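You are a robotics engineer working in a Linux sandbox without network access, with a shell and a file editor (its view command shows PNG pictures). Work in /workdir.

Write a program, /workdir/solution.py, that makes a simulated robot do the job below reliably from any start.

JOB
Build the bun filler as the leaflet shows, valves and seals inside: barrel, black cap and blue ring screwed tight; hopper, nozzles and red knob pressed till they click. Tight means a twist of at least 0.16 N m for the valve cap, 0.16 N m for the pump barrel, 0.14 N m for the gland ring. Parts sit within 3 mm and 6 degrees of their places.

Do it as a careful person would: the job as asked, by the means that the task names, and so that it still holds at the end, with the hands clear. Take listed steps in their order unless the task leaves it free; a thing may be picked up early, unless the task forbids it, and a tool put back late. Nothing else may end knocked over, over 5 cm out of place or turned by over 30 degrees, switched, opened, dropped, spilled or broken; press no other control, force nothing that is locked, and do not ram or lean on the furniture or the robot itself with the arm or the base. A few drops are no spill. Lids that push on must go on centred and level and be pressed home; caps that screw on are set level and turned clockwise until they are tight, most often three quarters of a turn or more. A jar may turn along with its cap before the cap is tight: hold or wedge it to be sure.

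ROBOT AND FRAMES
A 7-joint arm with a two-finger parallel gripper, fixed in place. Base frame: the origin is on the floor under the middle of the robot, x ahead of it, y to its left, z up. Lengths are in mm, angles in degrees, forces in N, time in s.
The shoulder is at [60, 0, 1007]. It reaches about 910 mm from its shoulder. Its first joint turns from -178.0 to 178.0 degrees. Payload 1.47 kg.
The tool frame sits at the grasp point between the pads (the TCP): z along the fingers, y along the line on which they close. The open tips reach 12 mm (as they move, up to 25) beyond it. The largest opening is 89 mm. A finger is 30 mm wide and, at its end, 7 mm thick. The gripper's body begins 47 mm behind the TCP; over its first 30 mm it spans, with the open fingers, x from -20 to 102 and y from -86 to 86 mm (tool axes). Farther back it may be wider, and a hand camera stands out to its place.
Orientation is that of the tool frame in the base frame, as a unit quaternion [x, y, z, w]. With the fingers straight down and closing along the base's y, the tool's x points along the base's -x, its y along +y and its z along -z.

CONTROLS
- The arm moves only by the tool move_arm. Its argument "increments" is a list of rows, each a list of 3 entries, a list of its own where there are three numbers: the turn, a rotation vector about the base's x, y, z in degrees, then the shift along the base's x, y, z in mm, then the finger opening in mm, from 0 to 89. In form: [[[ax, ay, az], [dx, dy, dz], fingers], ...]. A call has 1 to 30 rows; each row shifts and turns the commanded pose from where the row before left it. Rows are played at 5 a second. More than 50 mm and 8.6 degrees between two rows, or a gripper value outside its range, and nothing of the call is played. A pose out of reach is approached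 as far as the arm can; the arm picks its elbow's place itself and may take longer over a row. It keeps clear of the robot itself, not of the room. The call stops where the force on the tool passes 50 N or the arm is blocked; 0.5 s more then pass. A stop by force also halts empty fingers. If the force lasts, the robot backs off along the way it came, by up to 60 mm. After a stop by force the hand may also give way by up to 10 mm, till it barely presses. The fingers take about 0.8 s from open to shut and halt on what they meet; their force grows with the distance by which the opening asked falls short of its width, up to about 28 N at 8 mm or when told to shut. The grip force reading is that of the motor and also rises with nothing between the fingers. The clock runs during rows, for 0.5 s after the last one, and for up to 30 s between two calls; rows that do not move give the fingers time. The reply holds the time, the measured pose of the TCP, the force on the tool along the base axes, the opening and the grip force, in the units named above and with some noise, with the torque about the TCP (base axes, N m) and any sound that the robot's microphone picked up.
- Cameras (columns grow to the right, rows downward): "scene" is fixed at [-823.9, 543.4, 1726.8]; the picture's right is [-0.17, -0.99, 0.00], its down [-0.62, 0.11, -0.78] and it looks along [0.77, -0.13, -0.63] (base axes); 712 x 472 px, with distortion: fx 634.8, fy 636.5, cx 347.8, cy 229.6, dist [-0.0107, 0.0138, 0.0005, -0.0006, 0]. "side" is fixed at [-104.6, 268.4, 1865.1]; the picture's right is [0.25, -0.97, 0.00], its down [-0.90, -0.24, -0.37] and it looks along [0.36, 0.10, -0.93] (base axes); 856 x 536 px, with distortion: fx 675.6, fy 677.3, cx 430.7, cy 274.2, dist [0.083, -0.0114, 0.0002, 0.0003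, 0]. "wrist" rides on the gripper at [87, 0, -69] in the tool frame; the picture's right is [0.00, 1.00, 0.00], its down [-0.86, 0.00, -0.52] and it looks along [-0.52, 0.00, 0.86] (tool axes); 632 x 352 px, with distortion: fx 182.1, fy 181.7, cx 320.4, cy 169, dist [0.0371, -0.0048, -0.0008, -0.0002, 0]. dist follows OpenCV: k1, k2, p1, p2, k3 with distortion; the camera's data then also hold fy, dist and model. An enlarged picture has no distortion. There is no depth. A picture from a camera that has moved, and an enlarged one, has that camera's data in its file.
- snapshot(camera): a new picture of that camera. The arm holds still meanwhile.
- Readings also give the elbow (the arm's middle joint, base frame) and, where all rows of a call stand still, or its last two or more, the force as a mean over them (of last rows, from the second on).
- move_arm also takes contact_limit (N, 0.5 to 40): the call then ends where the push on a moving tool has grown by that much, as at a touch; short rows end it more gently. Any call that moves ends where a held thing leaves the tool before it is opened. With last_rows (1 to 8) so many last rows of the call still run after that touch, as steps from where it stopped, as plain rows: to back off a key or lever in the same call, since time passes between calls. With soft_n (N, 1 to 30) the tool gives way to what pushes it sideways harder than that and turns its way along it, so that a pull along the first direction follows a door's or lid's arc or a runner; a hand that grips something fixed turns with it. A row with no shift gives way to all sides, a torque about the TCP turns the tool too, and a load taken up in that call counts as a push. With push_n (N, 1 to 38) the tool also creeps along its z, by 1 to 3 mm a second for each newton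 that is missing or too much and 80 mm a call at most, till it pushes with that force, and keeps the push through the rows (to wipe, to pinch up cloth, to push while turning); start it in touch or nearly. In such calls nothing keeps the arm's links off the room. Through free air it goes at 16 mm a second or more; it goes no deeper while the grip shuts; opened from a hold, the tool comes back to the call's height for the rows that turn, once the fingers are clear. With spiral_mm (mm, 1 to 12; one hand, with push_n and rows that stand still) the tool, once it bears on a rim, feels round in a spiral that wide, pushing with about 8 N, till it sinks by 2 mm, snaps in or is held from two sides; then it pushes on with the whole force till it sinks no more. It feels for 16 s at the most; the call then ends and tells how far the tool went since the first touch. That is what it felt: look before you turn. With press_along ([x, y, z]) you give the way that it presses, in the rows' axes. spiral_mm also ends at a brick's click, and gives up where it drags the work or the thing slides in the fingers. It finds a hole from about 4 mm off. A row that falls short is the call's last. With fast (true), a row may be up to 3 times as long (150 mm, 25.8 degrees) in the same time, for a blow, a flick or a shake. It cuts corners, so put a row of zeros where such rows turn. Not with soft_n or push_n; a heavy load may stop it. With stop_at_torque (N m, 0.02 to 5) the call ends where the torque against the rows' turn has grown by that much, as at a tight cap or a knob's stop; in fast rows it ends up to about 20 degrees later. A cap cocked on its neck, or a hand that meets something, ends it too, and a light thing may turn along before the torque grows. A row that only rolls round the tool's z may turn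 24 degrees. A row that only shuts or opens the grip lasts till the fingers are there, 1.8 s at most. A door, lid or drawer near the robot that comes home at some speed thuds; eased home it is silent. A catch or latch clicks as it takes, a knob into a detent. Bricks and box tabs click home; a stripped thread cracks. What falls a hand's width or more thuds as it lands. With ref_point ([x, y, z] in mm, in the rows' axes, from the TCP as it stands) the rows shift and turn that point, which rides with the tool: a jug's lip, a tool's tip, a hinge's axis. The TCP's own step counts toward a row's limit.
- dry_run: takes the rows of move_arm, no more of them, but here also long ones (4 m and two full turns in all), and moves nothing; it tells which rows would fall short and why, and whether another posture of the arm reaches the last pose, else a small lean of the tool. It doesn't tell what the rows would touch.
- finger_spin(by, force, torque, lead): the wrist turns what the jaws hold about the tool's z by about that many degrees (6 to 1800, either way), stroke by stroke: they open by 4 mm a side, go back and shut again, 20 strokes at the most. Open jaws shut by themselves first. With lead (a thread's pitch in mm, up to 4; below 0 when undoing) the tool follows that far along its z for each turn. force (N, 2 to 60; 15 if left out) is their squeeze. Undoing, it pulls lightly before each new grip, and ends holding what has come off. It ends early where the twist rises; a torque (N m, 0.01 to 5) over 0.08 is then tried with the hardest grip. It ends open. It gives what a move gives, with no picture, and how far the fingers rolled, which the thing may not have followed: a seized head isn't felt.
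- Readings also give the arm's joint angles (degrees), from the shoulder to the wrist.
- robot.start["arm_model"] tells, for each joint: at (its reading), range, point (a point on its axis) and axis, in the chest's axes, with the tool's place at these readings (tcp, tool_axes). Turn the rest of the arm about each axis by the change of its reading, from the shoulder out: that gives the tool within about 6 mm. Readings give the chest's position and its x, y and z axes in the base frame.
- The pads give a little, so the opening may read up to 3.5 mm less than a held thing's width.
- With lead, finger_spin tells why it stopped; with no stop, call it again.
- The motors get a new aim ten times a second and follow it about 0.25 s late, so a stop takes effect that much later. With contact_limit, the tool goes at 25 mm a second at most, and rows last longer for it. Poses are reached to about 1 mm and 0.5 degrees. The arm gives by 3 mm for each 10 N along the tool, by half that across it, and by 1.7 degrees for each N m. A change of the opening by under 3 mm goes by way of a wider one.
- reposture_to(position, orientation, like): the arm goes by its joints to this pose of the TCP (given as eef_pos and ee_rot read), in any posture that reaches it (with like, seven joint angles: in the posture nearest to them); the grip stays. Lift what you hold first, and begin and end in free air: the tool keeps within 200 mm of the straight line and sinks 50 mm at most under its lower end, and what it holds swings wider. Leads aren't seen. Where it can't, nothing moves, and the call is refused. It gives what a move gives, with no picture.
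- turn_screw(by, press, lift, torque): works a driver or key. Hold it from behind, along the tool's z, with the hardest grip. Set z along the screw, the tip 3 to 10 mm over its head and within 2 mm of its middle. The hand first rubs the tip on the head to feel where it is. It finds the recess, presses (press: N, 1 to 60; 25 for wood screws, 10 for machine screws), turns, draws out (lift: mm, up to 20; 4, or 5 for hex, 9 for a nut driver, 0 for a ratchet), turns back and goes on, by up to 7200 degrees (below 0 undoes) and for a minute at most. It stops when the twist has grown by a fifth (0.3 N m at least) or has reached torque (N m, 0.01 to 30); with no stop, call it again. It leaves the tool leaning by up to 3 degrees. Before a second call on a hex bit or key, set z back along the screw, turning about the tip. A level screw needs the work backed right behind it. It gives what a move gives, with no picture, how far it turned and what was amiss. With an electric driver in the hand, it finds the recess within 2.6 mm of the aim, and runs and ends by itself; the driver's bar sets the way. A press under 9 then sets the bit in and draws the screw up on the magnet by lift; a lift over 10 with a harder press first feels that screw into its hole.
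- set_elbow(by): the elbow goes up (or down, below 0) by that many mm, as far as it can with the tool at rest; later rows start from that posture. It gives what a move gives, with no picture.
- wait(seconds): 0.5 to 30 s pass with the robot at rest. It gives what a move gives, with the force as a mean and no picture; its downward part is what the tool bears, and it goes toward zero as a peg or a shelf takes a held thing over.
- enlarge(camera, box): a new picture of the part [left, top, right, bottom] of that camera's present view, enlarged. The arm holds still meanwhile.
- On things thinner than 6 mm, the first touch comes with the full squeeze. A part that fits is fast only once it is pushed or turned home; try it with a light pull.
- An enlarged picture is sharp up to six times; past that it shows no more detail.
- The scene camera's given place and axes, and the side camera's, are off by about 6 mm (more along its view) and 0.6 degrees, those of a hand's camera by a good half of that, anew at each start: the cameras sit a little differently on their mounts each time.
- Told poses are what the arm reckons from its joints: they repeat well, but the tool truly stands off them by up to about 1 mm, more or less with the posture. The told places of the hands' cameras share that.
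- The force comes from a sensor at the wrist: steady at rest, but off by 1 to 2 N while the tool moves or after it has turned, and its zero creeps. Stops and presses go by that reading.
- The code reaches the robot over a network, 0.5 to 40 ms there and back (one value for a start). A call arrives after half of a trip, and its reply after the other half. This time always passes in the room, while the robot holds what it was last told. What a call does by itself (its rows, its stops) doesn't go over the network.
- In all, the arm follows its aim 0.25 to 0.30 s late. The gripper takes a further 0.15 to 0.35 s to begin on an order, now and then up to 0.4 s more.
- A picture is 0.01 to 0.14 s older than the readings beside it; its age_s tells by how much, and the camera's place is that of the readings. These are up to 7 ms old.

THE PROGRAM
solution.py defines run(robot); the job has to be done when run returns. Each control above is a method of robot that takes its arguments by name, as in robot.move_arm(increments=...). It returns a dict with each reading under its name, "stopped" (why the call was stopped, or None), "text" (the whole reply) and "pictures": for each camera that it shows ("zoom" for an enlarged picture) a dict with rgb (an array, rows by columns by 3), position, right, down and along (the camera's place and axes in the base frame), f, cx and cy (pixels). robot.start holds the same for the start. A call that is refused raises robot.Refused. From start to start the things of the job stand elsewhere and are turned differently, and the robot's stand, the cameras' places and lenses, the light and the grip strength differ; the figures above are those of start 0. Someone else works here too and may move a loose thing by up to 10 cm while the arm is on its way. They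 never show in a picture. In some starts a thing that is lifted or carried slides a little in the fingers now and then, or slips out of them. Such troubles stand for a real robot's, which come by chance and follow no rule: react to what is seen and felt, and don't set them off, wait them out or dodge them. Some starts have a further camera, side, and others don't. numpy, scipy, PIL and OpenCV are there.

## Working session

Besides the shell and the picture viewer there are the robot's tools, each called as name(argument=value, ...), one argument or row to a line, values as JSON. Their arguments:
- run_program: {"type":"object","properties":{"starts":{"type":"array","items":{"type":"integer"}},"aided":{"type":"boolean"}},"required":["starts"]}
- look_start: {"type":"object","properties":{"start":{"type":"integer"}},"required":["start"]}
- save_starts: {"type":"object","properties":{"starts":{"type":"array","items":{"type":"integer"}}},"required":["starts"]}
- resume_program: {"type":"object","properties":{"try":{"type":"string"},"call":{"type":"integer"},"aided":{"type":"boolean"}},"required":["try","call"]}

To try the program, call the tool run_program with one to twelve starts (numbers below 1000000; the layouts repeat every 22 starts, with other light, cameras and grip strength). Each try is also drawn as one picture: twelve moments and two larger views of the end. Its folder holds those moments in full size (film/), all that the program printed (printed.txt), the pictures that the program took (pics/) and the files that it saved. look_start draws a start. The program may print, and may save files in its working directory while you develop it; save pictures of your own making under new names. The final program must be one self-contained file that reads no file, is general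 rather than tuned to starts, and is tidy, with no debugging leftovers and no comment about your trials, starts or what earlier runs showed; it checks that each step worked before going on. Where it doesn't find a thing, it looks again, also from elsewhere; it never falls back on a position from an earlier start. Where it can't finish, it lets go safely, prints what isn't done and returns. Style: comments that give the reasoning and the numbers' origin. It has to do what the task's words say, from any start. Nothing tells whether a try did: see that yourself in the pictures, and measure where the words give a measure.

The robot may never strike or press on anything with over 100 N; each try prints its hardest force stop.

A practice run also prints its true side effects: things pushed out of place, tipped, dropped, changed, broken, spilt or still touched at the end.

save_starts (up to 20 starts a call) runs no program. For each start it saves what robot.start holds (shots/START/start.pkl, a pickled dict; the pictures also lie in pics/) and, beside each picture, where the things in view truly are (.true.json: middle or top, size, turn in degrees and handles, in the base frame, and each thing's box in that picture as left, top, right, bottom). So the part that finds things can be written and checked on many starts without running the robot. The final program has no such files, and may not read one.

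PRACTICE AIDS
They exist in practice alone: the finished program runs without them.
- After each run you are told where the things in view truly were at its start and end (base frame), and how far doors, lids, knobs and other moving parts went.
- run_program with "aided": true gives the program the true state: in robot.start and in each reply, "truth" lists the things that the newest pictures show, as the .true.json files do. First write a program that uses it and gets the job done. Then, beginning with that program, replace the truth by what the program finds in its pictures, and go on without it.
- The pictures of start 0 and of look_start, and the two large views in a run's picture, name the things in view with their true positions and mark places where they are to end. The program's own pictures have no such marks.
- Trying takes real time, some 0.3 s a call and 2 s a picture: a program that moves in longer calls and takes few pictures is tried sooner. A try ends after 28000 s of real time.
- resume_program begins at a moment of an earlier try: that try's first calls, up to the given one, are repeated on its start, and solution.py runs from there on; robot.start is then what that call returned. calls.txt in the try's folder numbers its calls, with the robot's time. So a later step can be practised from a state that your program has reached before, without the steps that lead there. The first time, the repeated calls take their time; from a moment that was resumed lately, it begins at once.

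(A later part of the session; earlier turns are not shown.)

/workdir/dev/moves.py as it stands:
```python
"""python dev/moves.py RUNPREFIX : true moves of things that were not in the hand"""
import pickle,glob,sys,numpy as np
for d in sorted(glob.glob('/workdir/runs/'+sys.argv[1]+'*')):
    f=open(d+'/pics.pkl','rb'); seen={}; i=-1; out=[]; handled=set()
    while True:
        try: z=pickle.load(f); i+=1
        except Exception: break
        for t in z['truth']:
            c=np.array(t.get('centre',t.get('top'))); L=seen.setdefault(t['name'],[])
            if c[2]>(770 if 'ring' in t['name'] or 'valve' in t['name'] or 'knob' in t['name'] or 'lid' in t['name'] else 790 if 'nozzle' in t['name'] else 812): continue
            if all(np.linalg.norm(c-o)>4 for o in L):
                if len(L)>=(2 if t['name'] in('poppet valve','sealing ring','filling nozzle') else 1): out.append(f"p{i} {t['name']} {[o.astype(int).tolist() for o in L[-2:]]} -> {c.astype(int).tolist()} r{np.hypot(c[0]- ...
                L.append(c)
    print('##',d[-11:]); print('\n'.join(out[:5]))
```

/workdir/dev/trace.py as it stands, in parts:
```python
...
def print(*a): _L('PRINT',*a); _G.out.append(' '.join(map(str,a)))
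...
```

run_program(
  starts=[12,6,13,15,0,5,8,7],
  aided=true,
)

```text
start 12: the program ran to its end; ended at 194 s after 176 calls; force stops 0; side effects: none; picture: runs/018_start12/film.png
truly, at the start (base frame, mm): bun filler base middle [381.0, 385.0, 776.0], turned 140.0 degrees; poppet valve middle [694.0, 117.0, 766.0], turned -80.0 degrees; sealing ring middle [71.0, 560.0, 758.0], turned -41.0 degrees; poppet valve middle [340.0, 260.0, 758.0], turned -114.0 degrees; sealing ring middle [131.0, 507.0, 758.0], turned -41.0 degrees; pump piston middle [666.0, 235.0, 810.0], turned -45.0 degrees; hopper lid middle [216.0, 623.0, 764.0], turned -23.0 degrees; filling nozzle middle [716.0, 151.0, 785.0], turned 125.0 degrees; filling nozzle middle [600.0, 303.0, 785.0], turned 55.0 degrees; valve cap middle [625.0, 120.0, 763.0], turned 1.0 degrees; pump barrel middle [581.0, 440.0, 760.0], turned 4.0 degrees; gland ring middle [681.0, -21.0, 748.0], turned 129.0 degrees; plunger knob middle [515.0, 70.0, 757.0], turned 102.0 degrees; custard hopper middle [58.0, 774.0, 780.0], turned 119.0 degrees; grey fittings board middle [602.0, 185.0, 749.0], turned -45.0 degrees; bun filler leaflet middle [655.0, 584.0, 873.0], turned -46.0 degrees
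truly, at the end (base frame, mm): bun filler base middle [381.0, 385.0, 776.0], turned 140.0 degrees; poppet valve middle [694.0, 117.0, 766.0], turned -80.0 degrees; sealing ring middle [71.0, 560.0, 758.0], turned -41.0 degrees; poppet valve middle [340.0, 260.0, 758.0], turned -114.0 degrees; sealing ring middle [131.0, 507.0, 758.0], turned -41.0 degrees; pump piston middle [666.0, 235.0, 810.0], turned -45.0 degrees; hopper lid middle [216.0, 623.0, 764.0], turned -23.0 degrees; filling nozzle middle [716.0, 151.0, 785.0], turned 125.0 degrees; filling nozzle middle [600.0, 303.0, 785.0], turned 55.0 degrees; valve cap middle [625.0, 120.0, 763.0], turned 1.0 degrees; pump barrel middle [581.0, 440.0, 760.0], turned 4.0 degrees; gland ring middle [681.0, -21.0, 748.0], turned 129.0 degrees; plunger knob middle [515.0, 70.0, 757.0], turned 102.0 degrees; custard hopper middle [58.0, 774.0, 780.0], turned 119.0 degrees; grey parts board middle [156.0, 618.0, 749.0], turned -41.0 degrees
13 lines; Not done: hopper, lid, first nozzle, second nozzle.

start 6: the program ran to its end; ended at 374 s after 319 calls; force stops 0; side effects: none; picture: runs/018_start6/film.png
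truly, at the start (base frame, mm): bun filler base middle [490.0, 376.0, 776.0], turned 53.0 degrees; poppet valve middle [756.0, 307.0, 758.0], turned -129.0 degrees; sealing ring middle [155.0, 568.0, 758.0], turned -40.0 degrees; poppet valve middle [363.0, 276.0, 758.0], turned 60.0 degrees; sealing ring middle [216.0, 517.0, 758.0], turned -40.0 degrees; pump piston middle [704.0, 240.0, 810.0], turned -42.0 degrees; hopper lid middle [307.0, 671.0, 764.0], turned 159.0 degrees; filling nozzle middle [711.0, 366.0, 777.0], turned -100.0 degrees; filling nozzle middle [533.0, 186.0, 785.0], turned 5.0 degrees; valve cap middle [476.0, 119.0, 756.0], turned -38.0 degrees; pump barrel middle [661.0, 119.0, 793.0], turned -173.0 degrees; gland ring middle [861.0, 138.0, 748.0], turned 141.0 degrees; plunger knob middle [742.0, 153.0, 760.0], turned 99.0 degrees; custard hopper middle [129.0, 773.0, 780.0], turned -120.0 degrees; grey parts board middle [239.0, 629.0, 749.0], turned -40.0 degrees
truly, at the end (base frame, mm): bun filler base middle [490.0, 376.0, 776.0], turned 53.0 degrees; poppet valve middle [756.0, 307.0, 758.0], turned -129.0 degrees; sealing ring middle [155.0, 568.0, 758.0], turned -40.0 degrees; poppet valve middle [363.0, 276.0, 758.0], turned 60.0 degrees; sealing ring middle [216.0, 517.0, 758.0], turned -40.0 degrees; pump piston middle [704.0, 240.0, 810.0], turned -42.0 degrees; hopper lid middle [436.0, 332.0, 921.0], turned 130.0 degrees; filling nozzle middle [573.0, 424.0, 808.0], turned -81.0 degrees; filling nozzle middle [539.0, 380.0, 808.0], turned 23.0 degrees; valve cap middle [476.0, 119.0, 756.0], turned -38.0 degrees; pump barrel middle [661.0, 119.0, 793.0], turned -173.0 degrees; gland ring middle [861.0, 138.0, 748.0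], turned 141.0 degrees; plunger knob middle [742.0, 153.0, 760.0], turned 99.0 degrees; custard hopper middle [437.0, 333.0, 857.0], turned 87.0 degrees; grey fittings board middle [643.0, 188.0, 749.0], turned -42.0 degrees
1 lines; The bun filler is built.

start 13: the program ran to its end; ended at 827 s after 452 calls; force stops 1, the hardest at 50 N; side effects: none; picture: runs/018_start13/film.png
truly, at the start (base frame, mm): bun filler base middle [408.0, 446.0, 776.0], turned 53.0 degrees; poppet valve middle [653.0, 100.0, 758.0], turned 119.0 degrees; sealing ring middle [99.0, 619.0, 758.0], turned -32.0 degrees; poppet valve middle [578.0, 463.0, 766.0], turned -121.0 degrees; sealing ring middle [167.0, 576.0, 758.0], turned -32.0 degrees; pump piston middle [631.0, 341.0, 810.0], turned -45.0 degrees; hopper lid middle [272.0, 682.0, 764.0], turned -36.0 degrees; filling nozzle middle [379.0, 210.0, 746.0], turned -42.0 degrees; filling nozzle middle [673.0, 302.0, 785.0], turned -67.0 degrees; valve cap middle [541.0, 93.0, 755.0], turned -36.0 degrees; pump barrel middle [653.0, 220.0, 793.0], turned -166.0 degrees; gland ring middle [576.0, 295.0, 756.0], turned -48.0 degrees; plunger knob middle [580.0, 154.0, 760.0], turned -110.0 degrees; custard hopper middle [110.0, 766.0, 803.0], turned -69.0 degrees
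truly, at the end (base frame, mm): bun filler base middle [408.0, 446.0, 776.0], turned 53.0 degrees; poppet valve middle [653.0, 100.0, 758.0], turned 119.0 degrees; sealing ring middle [99.0, 619.0, 758.0], turned -32.0 degrees; poppet valve middle [579.0, 463.0, 766.0], turned -121.0 degrees; sealing ring middle [167.0, 576.0, 758.0], turned -32.0 degrees; pump piston middle [631.0, 341.0, 810.0], turned -45.0 degrees; hopper lid middle [354.0, 403.0, 921.0], turned -55.0 degrees; filling nozzle middle [394.0, 224.0, 747.0], turned -39.0 degrees; filling nozzle middle [458.0, 451.0, 807.0], turned -10.0 degrees; valve cap middle [541.0, 93.0, 755.0], turned -36.0 degrees; pump barrel middle [654.0, 221.0, 793.0], turned -166.0 degrees; gland ring middle [576.0, 296.0, 756.0], turned -48.0 degrees; plunger knob middle [580.0, 155.0, 760.0], turned -110.0 degrees; custard hopper middle [355.0, 404.0, 857.0], turned -39.0 degrees; grey fittings board middle [568.0, 292.0, 749.0], turned -45.0 degrees
18 lines; Not done: second nozzle.

start 15: the program ran to its end; ended at 1066 s after 536 calls; force stops 0; side effects: none; picture: runs/018_start15/film.png
truly, at the start (base frame, mm): bun filler base middle [371.0, 434.0, 776.0], turned -54.0 degrees; poppet valve middle [232.0, 388.0, 758.0], turned 117.0 degrees; sealing ring middle [47.0, 583.0, 758.0], turned -52.0 degrees; poppet valve middle [459.0, 233.0, 766.0], turned -22.0 degrees; sealing ring middle [96.0, 519.0, 758.0], turned -52.0 degrees; pump piston middle [631.0, 270.0, 810.0], turned -45.0 degrees; hopper lid middle [193.0, 601.0, 764.0], turned -99.0 degrees; filling nozzle middle [589.0, 111.0, 785.0], turned 130.0 degrees; filling nozzle middle [672.0, 60.0, 747.0], turned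 -153.0 degrees; valve cap middle [488.0, 511.0, 755.0], turned 9.0 degrees; pump barrel middle [393.0, 176.0, 785.0], turned -118.0 degrees; gland ring middle [579.0, 207.0, 756.0], turned 8.0 degrees; plunger knob middle [593.0, 422.0, 753.0], turned -51.0 degrees; custard hopper middle [-12.0, 665.0, 803.0], turned 121.0 degrees; grey parts board middle [141.0, 624.0, 749.0], turned -52.0 degrees
truly, at the end (base frame, mm): bun filler base middle [371.0, 434.0, 776.0], turned -54.0 degrees; poppet valve middle [232.0, 388.0, 758.0], turned 117.0 degrees; sealing ring middle [47.0, 583.0, 758.0], turned -52.0 degrees; poppet valve middle [459.0, 233.0, 766.0], turned -22.0 degrees; sealing ring middle [96.0, 519.0, 758.0], turned -52.0 degrees; pump piston middle [631.0, 270.0, 810.0], turned -45.0 degrees; hopper lid middle [345.0, 496.0, 921.0], turned -116.0 degrees; filling nozzle middle [589.0, 111.0, 785.0], turned 130.0 degrees; filling nozzle middle [511.0, 320.0, 755.0], turned 2.0 degrees; valve cap middle [488.0, 511.0, 755.0], turned 9.0 degrees; pump barrel middle [393.0, 176.0, 785.0], turned -118.0 degrees; gland ring middle [579.0, 207.0, 756.0], turned 8.0 degrees; plunger knob middle [593.0, 422.0, 753.0], turned -51.0 degrees; custard hopper middle [345.0, 497.0, 857.0], turned 95.0 degrees; grey fittings board middle [567.0, 220.0, 749.0], turned -45.0 degrees; bun filler leaflet middle [589.0, 633.0, 873.0], turned -46.0 degrees
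1 lines; Not done: first nozzle, second nozzle.

start 0: the program ran to its end; ended at 1115 s after 677 calls; force stops 0; side effects: none; picture: runs/018_start0/film.png
truly, at the start (base frame, mm): bun filler base middle [334.0, 444.0, 776.0], turned -57.0 degrees; poppet valve middle [625.0, 156.0, 766.0], turned 89.0 degrees; sealing ring middle [-4.0, 577.0, 758.0], turned -49.0 degrees; poppet valve middle [387.0, 76.0, 758.0], turned -146.0 degrees; sealing ring middle [48.0, 516.0, 758.0], turned -49.0 degrees; pump piston middle [594.0, 242.0, 810.0], turned -43.0 degrees; hopper lid middle [127.0, 570.0, 764.0], turned -49.0 degrees; filling nozzle middle [579.0, -26.0, 747.0], turned 26.0 degrees; filling nozzle middle [270.0, 198.0, 777.0], turned -51.0 degrees; valve cap middle [611.0, 104.0, 763.0], turned 12.0 degrees; pump barrel middle [255.0, 265.0, 785.0], turned -64.0 degrees; gland ring middle [460.0, 67.0, 754.0], turned 33.0 degrees; plunger knob middle [648.0, 436.0, 753.0], turned 159.0 degrees; custard hopper middle [-53.0, 708.0, 795.0], turned 56.0 degrees; grey fittings board middle [532.0, 190.0, 749.0], turned -43.0 degrees
truly, at the end (base frame, mm): bun filler base middle [334.0, 444.0, 776.0], turned -57.0 degrees; poppet valve middle [625.0, 156.0, 766.0], turned 89.0 degrees; sealing ring middle [-4.0, 577.0, 758.0], turned -49.0 degrees; poppet valve middle [387.0, 76.0, 758.0], turned -146.0 degrees; sealing ring middle [48.0, 516.0, 758.0], turned -49.0 degrees; pump piston middle [594.0, 242.0, 810.0], turned -43.0 degrees; hopper lid middle [312.0, 508.0, 921.0], turned -69.0 degrees; filling nozzle middle [352.0, 349.0, 808.0], turned -51.0 degrees; filling nozzle middle [322.0, 396.0, 808.0], turned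 -29.0 degrees; valve cap middle [611.0, 104.0, 763.0], turned 12.0 degrees; pump barrel middle [255.0, 265.0, 785.0], turned -64.0 degrees; gland ring middle [460.0, 66.0, 754.0], turned 33.0 degrees; plunger knob middle [648.0, 436.0, 753.0], turned 159.0 degrees; custard hopper middle [312.0, 509.0, 857.0], turned 10.0 degrees; bun filler leaflet middle [437.0, 636.0, 873.0], turned -45.0 degrees; grey fittings board middle [532.0, 190.0, 749.0], turned -43.0 degrees
1 lines; Not done: second nozzle.

start 5: the program ran to its end; ended at 402 s after 352 calls; force stops 0; side effects: none; picture: runs/018_start5/film.png
truly, at the start (base frame, mm): bun filler base middle [411.0, 477.0, 776.0], turned 11.0 degrees; poppet valve middle [692.0, 116.0, 758.0], turned 94.0 degrees; sealing ring middle [112.0, 604.0, 758.0], turned -43.0 degrees; poppet valve middle [340.0, 283.0, 758.0], turned -29.0 degrees; sealing ring middle [170.0, 549.0, 758.0], turned -43.0 degrees; pump piston middle [678.0, 332.0, 810.0], turned -46.0 degrees; hopper lid middle [56.0, 707.0, 763.0], turned -33.0 degrees; filling nozzle middle [612.0, 166.0, 785.0], turned -115.0 degrees; filling nozzle middle [703.0, 218.0, 785.0], turned -94.0 degrees; valve cap middle [762.0, 252.0, 763.0], turned -101.0 degrees; pump barrel middle [397.0, 237.0, 785.0], turned 92.0 degrees; gland ring middle [651.0, 391.0, 756.0], turned -63.0 degrees; plunger knob middle [516.0, 128.0, 753.0], turned -38.0 degrees; custard hopper middle [181.0, 806.0, 803.0], turned 123.0 degrees; grey fittings board middle [614.0, 283.0, 749.0], turned -46.0 degrees
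truly, at the end (base frame, mm): bun filler base middle [411.0, 477.0, 776.0], turned 11.0 degrees; poppet valve middle [692.0, 116.0, 758.0], turned 94.0 degrees; sealing ring middle [112.0, 604.0, 758.0], turned -43.0 degrees; poppet valve middle [340.0, 283.0, 758.0], turned -29.0 degrees; sealing ring middle [170.0, 549.0, 758.0], turned -43.0 degrees; pump piston middle [678.0, 332.0, 810.0], turned -46.0 degrees; hopper lid middle [342.0, 480.0, 921.0], turned -99.0 degrees; filling nozzle middle [505.0, 458.0, 807.0], turned -88.0 degrees; filling nozzle middle [451.0, 448.0, 807.0], turned -94.0 degrees; valve cap middle [762.0, 252.0, 763.0], turned -101.0 degrees; pump barrel middle [397.0, 237.0, 785.0], turned 92.0 degrees; gland ring middle [651.0, 391.0, 756.0], turned -63.0 degrees; plunger knob middle [516.0, 128.0, 753.0], turned -38.0 degrees; custard hopper middle [342.0, 481.0, 857.0], turned 72.0 degrees; grey fittings board middle [614.0, 283.0, 749.0], turned -46.0 degrees
2 lines; The bun filler is built.

start 8: the program ran to its end; ended at 330 s after 285 calls; force stops 0; side effects: none; picture: runs/018_start8/film.png
truly, at the start (base frame, mm): bun filler base middle [394.0, 309.0, 776.0], turned -139.0 degrees; poppet valve middle [355.0, -194.0, 758.0], turned -175.0 degrees; sealing ring middle [305.0, 636.0, 758.0], turned -87.0 degrees; poppet valve middle [526.0, 14.0, 766.0], turned 132.0 degrees; sealing ring middle [308.0, 556.0, 758.0], turned -87.0 degrees; pump piston middle [487.0, -5.0, 810.0], turned -90.0 degrees; hopper lid middle [472.0, 562.0, 764.0], turned -62.0 degrees; filling nozzle middle [564.0, 170.0, 777.0], turned 73.0 degrees; filling nozzle middle [447.0, 30.0, 785.0], turned -115.0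 degrees; valve cap middle [416.0, -89.0, 763.0], turned 5.0 degrees; pump barrel middle [248.0, 101.0, 785.0], turned 93.0 degrees; gland ring middle [452.0, 139.0, 754.0], turned 15.0 degrees; plunger knob middle [648.0, 6.0, 753.0], turned 25.0 degrees; custard hopper middle [459.0, 726.0, 803.0], turned -113.0 degrees; grey parts board middle [406.0, 615.0, 749.0], turned -87.0 degrees; bun filler leaflet middle [731.0, 306.0, 873.0], turned -78.0 degrees
truly, at the end (base frame, mm): bun filler base middle [394.0, 309.0, 776.0], turned -139.0 degrees; poppet valve middle [355.0, -194.0, 758.0], turned -175.0 degrees; sealing ring middle [305.0, 636.0, 758.0], turned -87.0 degrees; poppet valve middle [526.0, 14.0, 766.0], turned 132.0 degrees; sealing ring middle [308.0, 556.0, 758.0], turned -87.0 degrees; pump piston middle [487.0, -5.0, 810.0], turned -90.0 degrees; hopper lid middle [455.0, 339.0, 921.0], turned -76.0 degrees; filling nozzle middle [302.0, 277.0, 807.0], turned 104.0 degrees; filling nozzle middle [344.0, 314.0, 808.0], turned -71.0 degrees; valve cap middle [416.0, -89.0, 763.0], turned 5.0 degrees; pump barrel middle [248.0, 101.0, 785.0], turned 93.0 degrees; gland ring middle [452.0, 139.0, 754.0], turned 15.0 degrees; plunger knob middle [648.0, 6.0, 753.0], turned 25.0 degrees; custard hopper middle [455.0, 339.0, 857.0], turned -134.0 degrees; grey parts board middle [406.0, 615.0, 749.0], turned -87.0 degrees
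1 lines; The bun filler is built.

start 7: the program ran to its end; ended at 479 s after 410 calls; force stops 0; side effects: none; picture: runs/018_start7/film.png
truly, at the start (base frame, mm): bun filler base middle [517.0, 254.0, 776.0], turned 111.0 degrees; poppet valve middle [334.0, 165.0, 758.0], turned -16.0 degrees; sealing ring middle [349.0, 574.0, 758.0], turned -81.0 degrees; poppet valve middle [344.0, 271.0, 758.0], turned -36.0 degrees; sealing ring middle [361.0, 495.0, 758.0], turned -81.0 degrees; pump piston middle [525.0, -40.0, 810.0], turned -86.0 degrees; hopper lid middle [503.0, 534.0, 764.0], turned 10.0 degrees; filling nozzle middle [372.0, -2.0, 785.0], turned 118.0 degrees; filling nozzle middle [545.0, -146.0, 785.0], turned -155.0 degrees; valve cap middle [473.0, -66.0, 763.0], turned -145.0 degrees; pump barrel middle [347.0, 80.0, 793.0], turned -119.0 degrees; gland ring middle [634.0, -20.0, 748.0], turned -133.0 degrees; plunger knob middle [707.0, 9.0, 753.0], turned 142.0 degrees; custard hopper middle [587.0, 710.0, 795.0], turned 9.0 degrees; grey fittings board middle [444.0, -36.0, 749.0], turned -86.0 degrees; bun filler leaflet middle [738.0, 292.0, 873.0], turned -92.0 degrees
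truly, at the end (base frame, mm): bun filler base middle [517.0, 254.0, 776.0], turned 111.0 degrees; poppet valve middle [334.0, 165.0, 758.0], turned -16.0 degrees; sealing ring middle [349.0, 574.0, 758.0], turned -81.0 degrees; poppet valve middle [375.0, 117.0, 747.0], turned -38.0 degrees; sealing ring middle [361.0, 495.0, 758.0], turned -81.0 degrees; pump piston middle [525.0, -40.0, 810.0], turned -86.0 degrees; hopper lid middle [525.0, 187.0, 921.0], turned -14.0 degrees; filling nozzle middle [517.0, 351.0, 807.0], turned 176.0 degrees; filling nozzle middle [538.0, 299.0, 808.0], turned -95.0 degrees; valve cap middle [473.0, -66.0, 763.0], turned -145.0 degrees; pump barrel middle [347.0, 80.0, 793.0], turned -119.0 degrees; gland ring middle [634.0, -20.0, 748.0], turned -133.0 degrees; plunger knob middle [707.0, 9.0, 753.0], turned 142.0 degrees; custard hopper middle [525.0, 187.0, 857.0], turned -146.0 degrees; grey parts board middle [451.0, 565.0, 749.0], turned -81.0 degrees; bun filler leaflet middle [738.0, 292.0, 873.0], turned -92.0 degrees
4 lines; The bun filler is built.
```

```bash
cd /workdir; cat > S <<'E'
#!/usr/bin/env python3
"""./S runprefix [maxlines]: what was out of the ordinary"""
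import sys,glob,re
for d in sorted(glob.glob('/workdir/runs/'+sys.argv[1]+'*')):
    out=[]; done=0; end=''; last=None
    for l in open(d+'/log.txt'):
        m=re.match(r'\s*(\d+)\s+([\d.]+)\s+(.*)',l)
        if not m: out.append(l.rstrip()[:150]); continue
        n,t,s=m.groups(); s=re.sub(r' cpu \S+$','',s).replace('.0,',',').replace(', ',',').replace('-0,','0,')
        if s.startswith('DONE'): done+=1; continue
        if s.startswith('END'): end=f'{n} calls {t}s {s}'; continue
        if s.startswith('PRINT'): s=s[6:]
        elif s.startswith('> aside'): s=' '.join(s.split()[1:3])
        elif re.match('> (press|screw) False|> resists|CRASH',s): pass
        elif s.startswith('DRY'): s='DRY'
        elif 'heard' in s and re.search('heard: (?!snap)',s) or '50 N' in s or 'blocked' in s: s=s[s.index('!!'):][:70]
        elif s.startswith('> check_hold') and max(map(abs,eval(s.split()[4])))>5: s='slid '+s.split()[4]
        else: continue
        if s!=last and 'is built' not in s: out.append(f'{n} {s[:110]}')
        last=s
    print('##',d.split('/')[-1],'done',done,end); print('   '+' | '.join(out[:int(sys.argv[2]) if len(sys.argv)>2 else 16]))
E
./S 018
```

```text
## 018_start0 done 3 677 calls 1115.2s END real 1532 cpu 426 rss 424
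   312 aside p90 | 610 aside p68 | 677 Not done: second nozzle.
## 018_start12 done 0 176 calls 194.2s END real 403 cpu 91 rss 379
   85 aside None | 85 At the hopper: the hand can't get at the hopper. | 93 aside None | 93 At the hopper: the hand can't get at the hopper. | 101 aside None | 101 At the hopper: the hand can't get at the hopper. | 109 aside None | 109 At the hopper: the hand can't get at the hopper. | 117 aside None | 117 At the hopper: the hand can't get at the hopper. | 125 aside None | 125 At the hopper: the hand can't get at the hopper. | 133 aside None | 133 At the hopper: the hand can't get at the hopper. | 141 aside None | 141 At the hopper: the hand can't get at the hopper.
## 018_start13 done 3 452 calls 826.5s END real 1499 cpu 661 rss 340
   239 aside p90 | 245 At the second nozzle: the fingers closed to 0.0 mm,not on the nozzle. | 247 At the second nozzle: the arm stopped on its way (stopped in row 3: the held thing left the tool; the commande | 255 aside p90 | 264 At the second nozzle: the fingers closed to 0.0 mm,not on the nozzle. | 266 At the second nozzle: the arm stopped on its way (stopped in row 3: the held thing left the tool; the commande | 274 aside p90 | 280 At the second nozzle: the fingers closed to 0.0 mm,not on the nozzle. | 282 At the second nozzle: the arm stopped on its way (stopped in row 3: the held thing left the tool; the commande | 290 aside p90 | 297 At the second nozzle: the nozzle slipped out. | 308 The nozzle isn't where it was; looking for it. | 322 aside p90 | 329 At the second nozzle: the nozzle slipped out. | 340 The nozzle isn't where it was; looking for it. | 354 aside p90
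## 018_start15 done 2 536 calls 1066.1s END real 1708 cpu 708 rss 395
   160 !! heard: pop | 183 aside p90 | 536 Not done: first nozzle,second nozzle.
## 018_start5 done 4 352 calls 402.5s END real 617 cpu 78 rss 370
   98 slid [-4.2,-10.7,3.5] | 101 slid [-4.4,-10.9,3.5] | 293 !! heard: pop stopped in row 4: the force on the tool changed by as mu | 296 At the second nozzle: the nozzle is caught on something.
## 018_start6 done 4 319 calls 374.3s END real 580 cpu 84 rss 360
   85 aside p50 | 98 slid [17.6,-0.9,15.1]
## 018_start7 done 4 410 calls 478.5s END real 683 cpu 84 rss 360
   85 aside p50 | 119 At the hopper: the hopper has been moved. | 127 The hopper isn't where it was; looking for it. | 295 !! heard: pop stopped in row 5: the force on the tool changed by as mu | 298 At the first nozzle: the nozzle is caught on something.
## 018_start8 done 4 285 calls 330.5s END real 526 cpu 70 rss 371
   
```

```bash
cd /workdir && ./L 018_start5 280 312 | cut -c1-170; echo; ./L 018_start7 85 135 | cut -c1-170; python dev/moves.py 018_start7
```

```text
280 m 6 [557.9,358.3,980.6] F [-0.2,0.1,-0.2] w 28.4 0.1
284 m 7 [406.2,506.3,980.9] F [0.1,0.1,0.1] w 28.4 0.1
286   fit#41 inspect base pics [69,70,71,72] score 0.65 moved [-0.1,-0.2,0.0] foot [412.0,476.6,740.0] tilt 0.0 ERR [0.5,-1.2,63.3] true tilt 0
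286   fit#42 inspect nozzle pics [69,71] score 0.60 moved [0.9,1.3,1.6] foot [507.5,457.2,771.7] tilt 3.2 ERR [1.0,-1.8,1.4] true tilt 3
286  > to_seat p0 g[0.0,0.0,46.9] c0.0 take [46.0,642.0,819.0,-1.0,-1.0,3.0] o29 c0.1 put [46.0,640.0,824.0,-0.0,0.0,0.0] o29 c0.0
288 m 5 [510.8,461.8,914.1] F [0.0,-0.1,-0.4] w 28.8 0.0
289 m 13 cont=6 [509.1,461.7,862.8] F [0.2,-0.1,0.5] w 28.4 0.2
290   fit#43 take nozzle pics [73] score 0.66 moved [0.5,0.1,-0.1] foot [508.0,457.3,771.7] tilt 3.2 ERR [1.5,-1.6,1.4] true tilt 3
291 m 12 cont=6 [509.2,460.1,818.6] F [0.2,-0.1,-0.3] w 28.4 0.0
292 m 2 [509.2,460.0,818.5] F [0.0,-0.2,0.0] w 12.8 27.8
293 m 6 cont=10 [509.2,460.6,823.3] F [0.7,1.4,1.1] w 12.8 28.1 !! heard: pop TOUCH
294 m 3 cont=6 [509.5,460.7,822.8] F [0.7,0.9,-0.3] w 12.8 27.9 !! TOUCH
295 m 2 [509.5,460.0,822.9] F [0.4,0.2,-0.1] w 20.3 0.1
296 m 7 [509.9,462.8,868.3] F [-0.1,0.6,0.3] w 20.3 0.1
296 PRINT At the second nozzle: the nozzle is caught on something.
298 m 6 [408.7,507.8,987.0] F [0.2,0.7,-0.2] w 20.3 0.0
302 m 7 [560.7,360.9,986.4] F [-0.1,0.5,-0.4] w 20.3 0.0
304   fit#44 inspect base pics [74,75,76,77] score 0.67 moved [0.1,0.0,0.0] foot [412.1,476.6,740.0] tilt 0.0 ERR [0.7,-1.2,63.3] true tilt 0
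304   fit#45 inspect nozzle pics [74,76] score 0.65 moved [-0.1,-0.5,-0.6] foot [507.7,457.5,775.4] tilt 3.9 ERR [0.6,-1.2,1.1] true tilt 4
304  > to_seat p0 g[0.0,0.0,46.9] c0.0 take [46.0,643.0,822.0,2.0,-1.0,4.0] o29 c0.0 put [46.0,640.0,824.0,-0.0,0.0,0.0] o29 c0.0
306 m 6 [509.9,462.7,914.0] F [0.4,0.7,0.2] w 29.2 0.1
307 m 12 cont=6 [511.4,463.0,867.1] F [-0.5,-0.3,0.0] w 29.2 0.1
308   fit#46 take nozzle pics [78] score 0.71 moved [0.4,-0.0,-0.0] foot [508.1,457.4,775.4] tilt 3.9 ERR [1.0,-1.3,1.0] true tilt 4
309 m 12 cont=6 [509.6,459.6,821.9] F [0.1,0.1,-0.1] w 29.2 0.0
310 m 1 [509.7,459.7,822.3] F [0.2,0.1,-0.1] w 29.2 0.0
311 m 2 [509.6,459.7,822.1] F [0.2,-0.1,0.1] w 12.8 28.2
312 m 6 cont=10 [509.6,460.5,847.8] F [-0.3,0.0,-0.3] w 12.8 28.4

85   fit#9 inspect hopper pics [25,27] score 0.63 moved [-0.1,-0.6,0.2] foot [587.4,709.1,740.8] tilt 0.3 ERR [0.4,0.3,1.7] true tilt 0
85  > to_seat None cpu 1.4
85  > aside p50 g[-9.2,53.0,126.1] c8.1 take [57.0,858.0,867.0,17.0,14.0,-48.0] o22 c0.4 put [57.0,514.0,866.0,-64.0,-45.0,-22.0] o22 c0.8 cpu 1.3
87 m 7 [524.6,682.9,908.8] F [-0.9,0.8,0.9] w 22.0 0.1
88 m 5 cont=6 [523.3,683.3,895.7] F [-0.2,0.2,-0.3] w 22.0 0.0
89   fit#10 take hopper pics [29] score 0.75 moved [-0.1,0.1,-0.3] foot [587.3,709.2,740.4] tilt 0.3 ERR [0.3,0.4,1.3] true tilt 0
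90 m 12 cont=6 [533.7,715.2,866.4] F [-0.1,-0.1,-0.1] w 22.0 0.1
91 m 1 [532.6,716.8,866.4] F [-0.2,0.0,-0.1] w 22.0 0.0
92 m 1 [533.0,715.7,866.6] F [0.1,-0.1,0.1] w 22.0 0.1
93 m 1 [533.1,715.6,866.6] F [0.1,0.0,0.3] w 22.0 0.1
94 m 2 [533.2,716.1,865.4] F [-0.8,0.1,0.0] w 5.6 23.0
95 m 6 cont=10 [533.6,715.4,891.5] F [0.4,-0.3,-2.9] w 5.6 23.4
97 m 18 [336.9,433.8,1025.0] F [-0.2,0.9,-2.8] w 5.6 23.2
98 m 27 cont=6 [337.2,434.3,900.4] F [-0.2,-0.4,-2.7] w 5.6 23.6
99   fit#11 check_hold hopper pics [30] score 0.73 moved [-2.5,-0.2,0.4] foot [337.9,379.1,775.8] tilt 1.0 ERR [-0.1,1.0,0.7] true tilt 1
99  > check_hold in hand [0.4,0.9,-1.7] axis [-0.4,-0.5,-0.5]
100 m 9 cont=6 [338.9,433.8,870.1] F [0.2,0.3,-2.5] w 5.6 23.5
101 m 1 [339.1,433.8,868.3] F [0.1,0.2,-2.6] w 5.6 23.8
102 m 1 [339.0,432.4,867.8] F [0.2,0.2,-2.8] w 5.6 23.2
103 m 1 [338.8,433.8,866.4] F [0.1,0.0,-2.7] w 5.6 23.1
104 m 1 [339.3,433.7,865.9] F [0.0,0.1,-2.6] w 5.6 23.7
105 m 1 [338.9,433.1,865.8] F [-0.2,0.4,0.4] w 5.6 23.1
105  > lower short 3.5 off [-0.3,-0.2]
106 m 2 [339.3,433.2,864.5] F [0.0,0.1,-0.2] w 22.0 0.0
107 m 7 [305.2,436.9,894.7] F [0.3,-0.2,-0.1] w 22.0 0.0
109 m 14 [259.3,448.2,973.3] F [0.0,-0.7,-0.7] w 22.0 0.0
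113 m 7 [429.8,322.3,972.3] F [-0.1,-0.8,-0.4] w 22.0 0.1
115   fit#12 inspect hopper pics [31,33] score 0.83 moved [-0.9,0.2,0.0] foot [338.7,380.0,740.7] tilt 0.1 ERR [-1.1,1.8,1.6] true tilt 0
115  > to_seat p0 g[0.0,53.0,110.7] c0.0 take [60.0,474.0,851.0,-6.0,0.0,-0.0] o22 c0.1 put [28.0,503.0,919.0,-6.0,0.0,0.0] o22 c0.1
117 m 6 [295.1,411.5,913.4] F [0.4,-0.2,-0.5] w 22.0 0.0
118 m 6 cont=6 [296.6,411.4,895.9] F [-0.2,-0.5,0.1] w 22.0 0.0
119   fit#13 take hopper pics [35] score 0.12 moved [0.5,-0.5,-0.0] foot [339.2,379.4,740.6] tilt 0.1 ERR [9.4,75.3,16.5] true tilt 63
119 PRINT At the hopper: the hopper has been moved.
121 m 4 [258.3,448.2,973.9] F [0.1,-0.5,0.2] w 22.0 0.1
125 m 7 [428.4,323.2,972.1] F [-0.1,-0.3,-0.6] w 22.0 0.0
127   fit#14 inspect hopper pics [36,38] score 0.13 moved [2.1,-1.2,-2.8] foot [343.7,379.6,738.0] tilt 3.1 ERR [11.1,74.6,13.8] true tilt 63
127 PRINT The hopper isn't where it was; looking for it.
129 m 3 [428.2,323.1,973.3] F [-0.1,-0.3,-0.4] w 22.0 0.2
132 m 7 [257.8,449.1,973.5] F [-0.1,-0.1,-0.1] w 22.0 0.0
133  > find_parts ('hopper',[([329.0,305.0,781.0],63,0.66)])
135 m 5 [283.3,412.5,951.6] F [-0.2,-0.4,-0.1] w 22.0 0.1
## /018_start7
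p31 custard hopper [[587, 710, 795]] -> [340, 379, 795] r471 tilt 0
p35 poppet valve [[334, 165, 758], [344, 271, 758]] -> [375, 117, 747] r336 tilt 94
p35 custard hopper [[587, 710, 795], [340, 379, 795]] -> [330, 305, 780] r407 tilt 63
```

```bash
cd /workdir && ./L 018_start7 113 118 q | grep move_a | cut -c1-150;  ./L 018_start7 136 146 | cut -c1-170; ./L 018_start5 258 279 | cut -c1-150; python dev/fits.py 018_start7 p34 p35 p37 p39; sed -n 115,120p runs/018_start7/calls.txt | cut -c1-250
```

```text
 113  167.7     . move_a 7 [429.8, 322.3, 972.3] F [-0.1, -0.8, -0.4] w 22.0 0.1 q [52, 15, -11, 95, 0, 83, -12]
 117  170.1     . move_a 6 [295.1, 411.5, 913.4] F [0.4, -0.2, -0.5] w 22.0 0.0 q [62, 4, -2, 121, 0, 54, 6]
 118  171.9     . move_a 6 cont=6 [296.6, 411.4, 895.9] F [-0.2, -0.5, 0.1] w 22.0 0.0 q [62, 5, -2, 122, 0, 52, 5]
139 m 7 [441.2,273.0,950.4] F [-0.2,-0.7,-0.4] w 22.0 0.1
141   fit#15 inspect hopper pics [42,44] score 0.70 moved [0.0,0.4,0.1] foot [323.1,257.4,755.7] tilt 62.7 ERR [-0.6,1.8,1.8] true tilt 63
141  > to_seat p0 g[0.0,53.0,110.7] c0.0 take [58.0,421.0,815.0,35.0,-26.0,57.0] o22 c0.9 put [28.0,503.0,919.0,-6.0,0.0,0.0] o22 c0.1
143 m 10 [287.8,398.0,958.3] F [0.5,-0.9,-0.9] w 22.0 0.0
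144 m 27 cont=6 [288.2,397.0,834.1] F [-0.1,0.2,0.1] w 22.0 0.0
145   fit#16 take hopper pics [46] score 0.74 moved [0.1,-0.6,0.3] foot [323.2,256.8,755.9] tilt 62.7 ERR [-0.5,1.2,2.1] true tilt 63
146 m 12 cont=6 [283.3,356.7,815.2] F [0.4,0.1,0.0] w 22.0 0.0
258 m 1 [508.7,458.5,832.2] F [-0.2,0.3,-0.8] w 13.1 27.9
259 m 1 [508.6,459.7,831.2] F [0.4,0.1,0.0] w 13.1 27.8
260 m 1 [508.6,458.6,829.5] F [0.1,0.0,-0.8] w 13.1 27.6
261 m 1 [508.3,458.6,826.8] F [-0.2,-0.3,-0.8] w 13.1 27.6
262 m 1 [508.4,458.8,825.7] F [-0.1,-0.4,0.8] w 13.1 28.1
263 m 1 [508.7,458.8,824.1] F [-0.8,-0.8,3.0] w 13.1 28.0
264 m 1 [508.5,458.8,824.0] F [0.6,-0.4,2.8] w 13.1 28.2
265 m 1 [508.4,458.6,822.5] F [1.1,-0.1,3.3] w 13.1 28.4
265  > lower short -0.7 off [0.1,-0.3]
266 m 1 [508.4,458.6,822.4] F [1.2,0.0,3.4] w 13.1 28.2
267 m 1 [508.3,458.7,821.9] F [0.8,-0.7,4.2] w 13.1 28.0
268 m 1 [508.3,458.7,821.4] F [0.1,-1.1,5.5] w 13.1 27.5
269 m 1 [508.4,458.9,820.8] F [-0.4,-1.8,7.1] w 13.1 28.1
270 m 1 [508.4,458.9,820.3] F [-0.6,-2.1,8.4] w 13.1 28.7
271 m 1 [508.4,458.7,820.1] F [-1.1,-2.5,9.0] w 13.1 27.8
272 m 1 [508.5,458.8,819.7] F [-1.4,-2.8,10.3] w 13.1 27.7
273 m 1 [508.2,458.2,817.0] F [-0.4,-1.1,7.5] w 13.1 27.9 !! heard: snap
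273  > lower short 7.5 off [-0.2,-0.4]
274 m 1 [508.2,458.2,816.9] F [1.0,0.7,4.3] w 13.1 27.8
275 m 1 [508.2,458.1,816.9] F [1.7,1.4,2.8] w 13.1 28.0
276 m 1 [508.3,458.3,816.8] F [0.9,1.0,0.7] w 13.1 27.4
276  > press True
277 m 2 [508.1,458.3,816.1] F [0.0,0.0,-0.3] w 28.4 0.0
278 m 7 [509.1,458.4,861.6] F [0.4,-0.2,0.2] w 28.4 0.0
115 167.7 s enlarge
116 168.3 s dry_run
117 170.1 s move_arm
118 171.9 s move_arm
119 171.9 s enlarge
120 172.1 s dry_run
```

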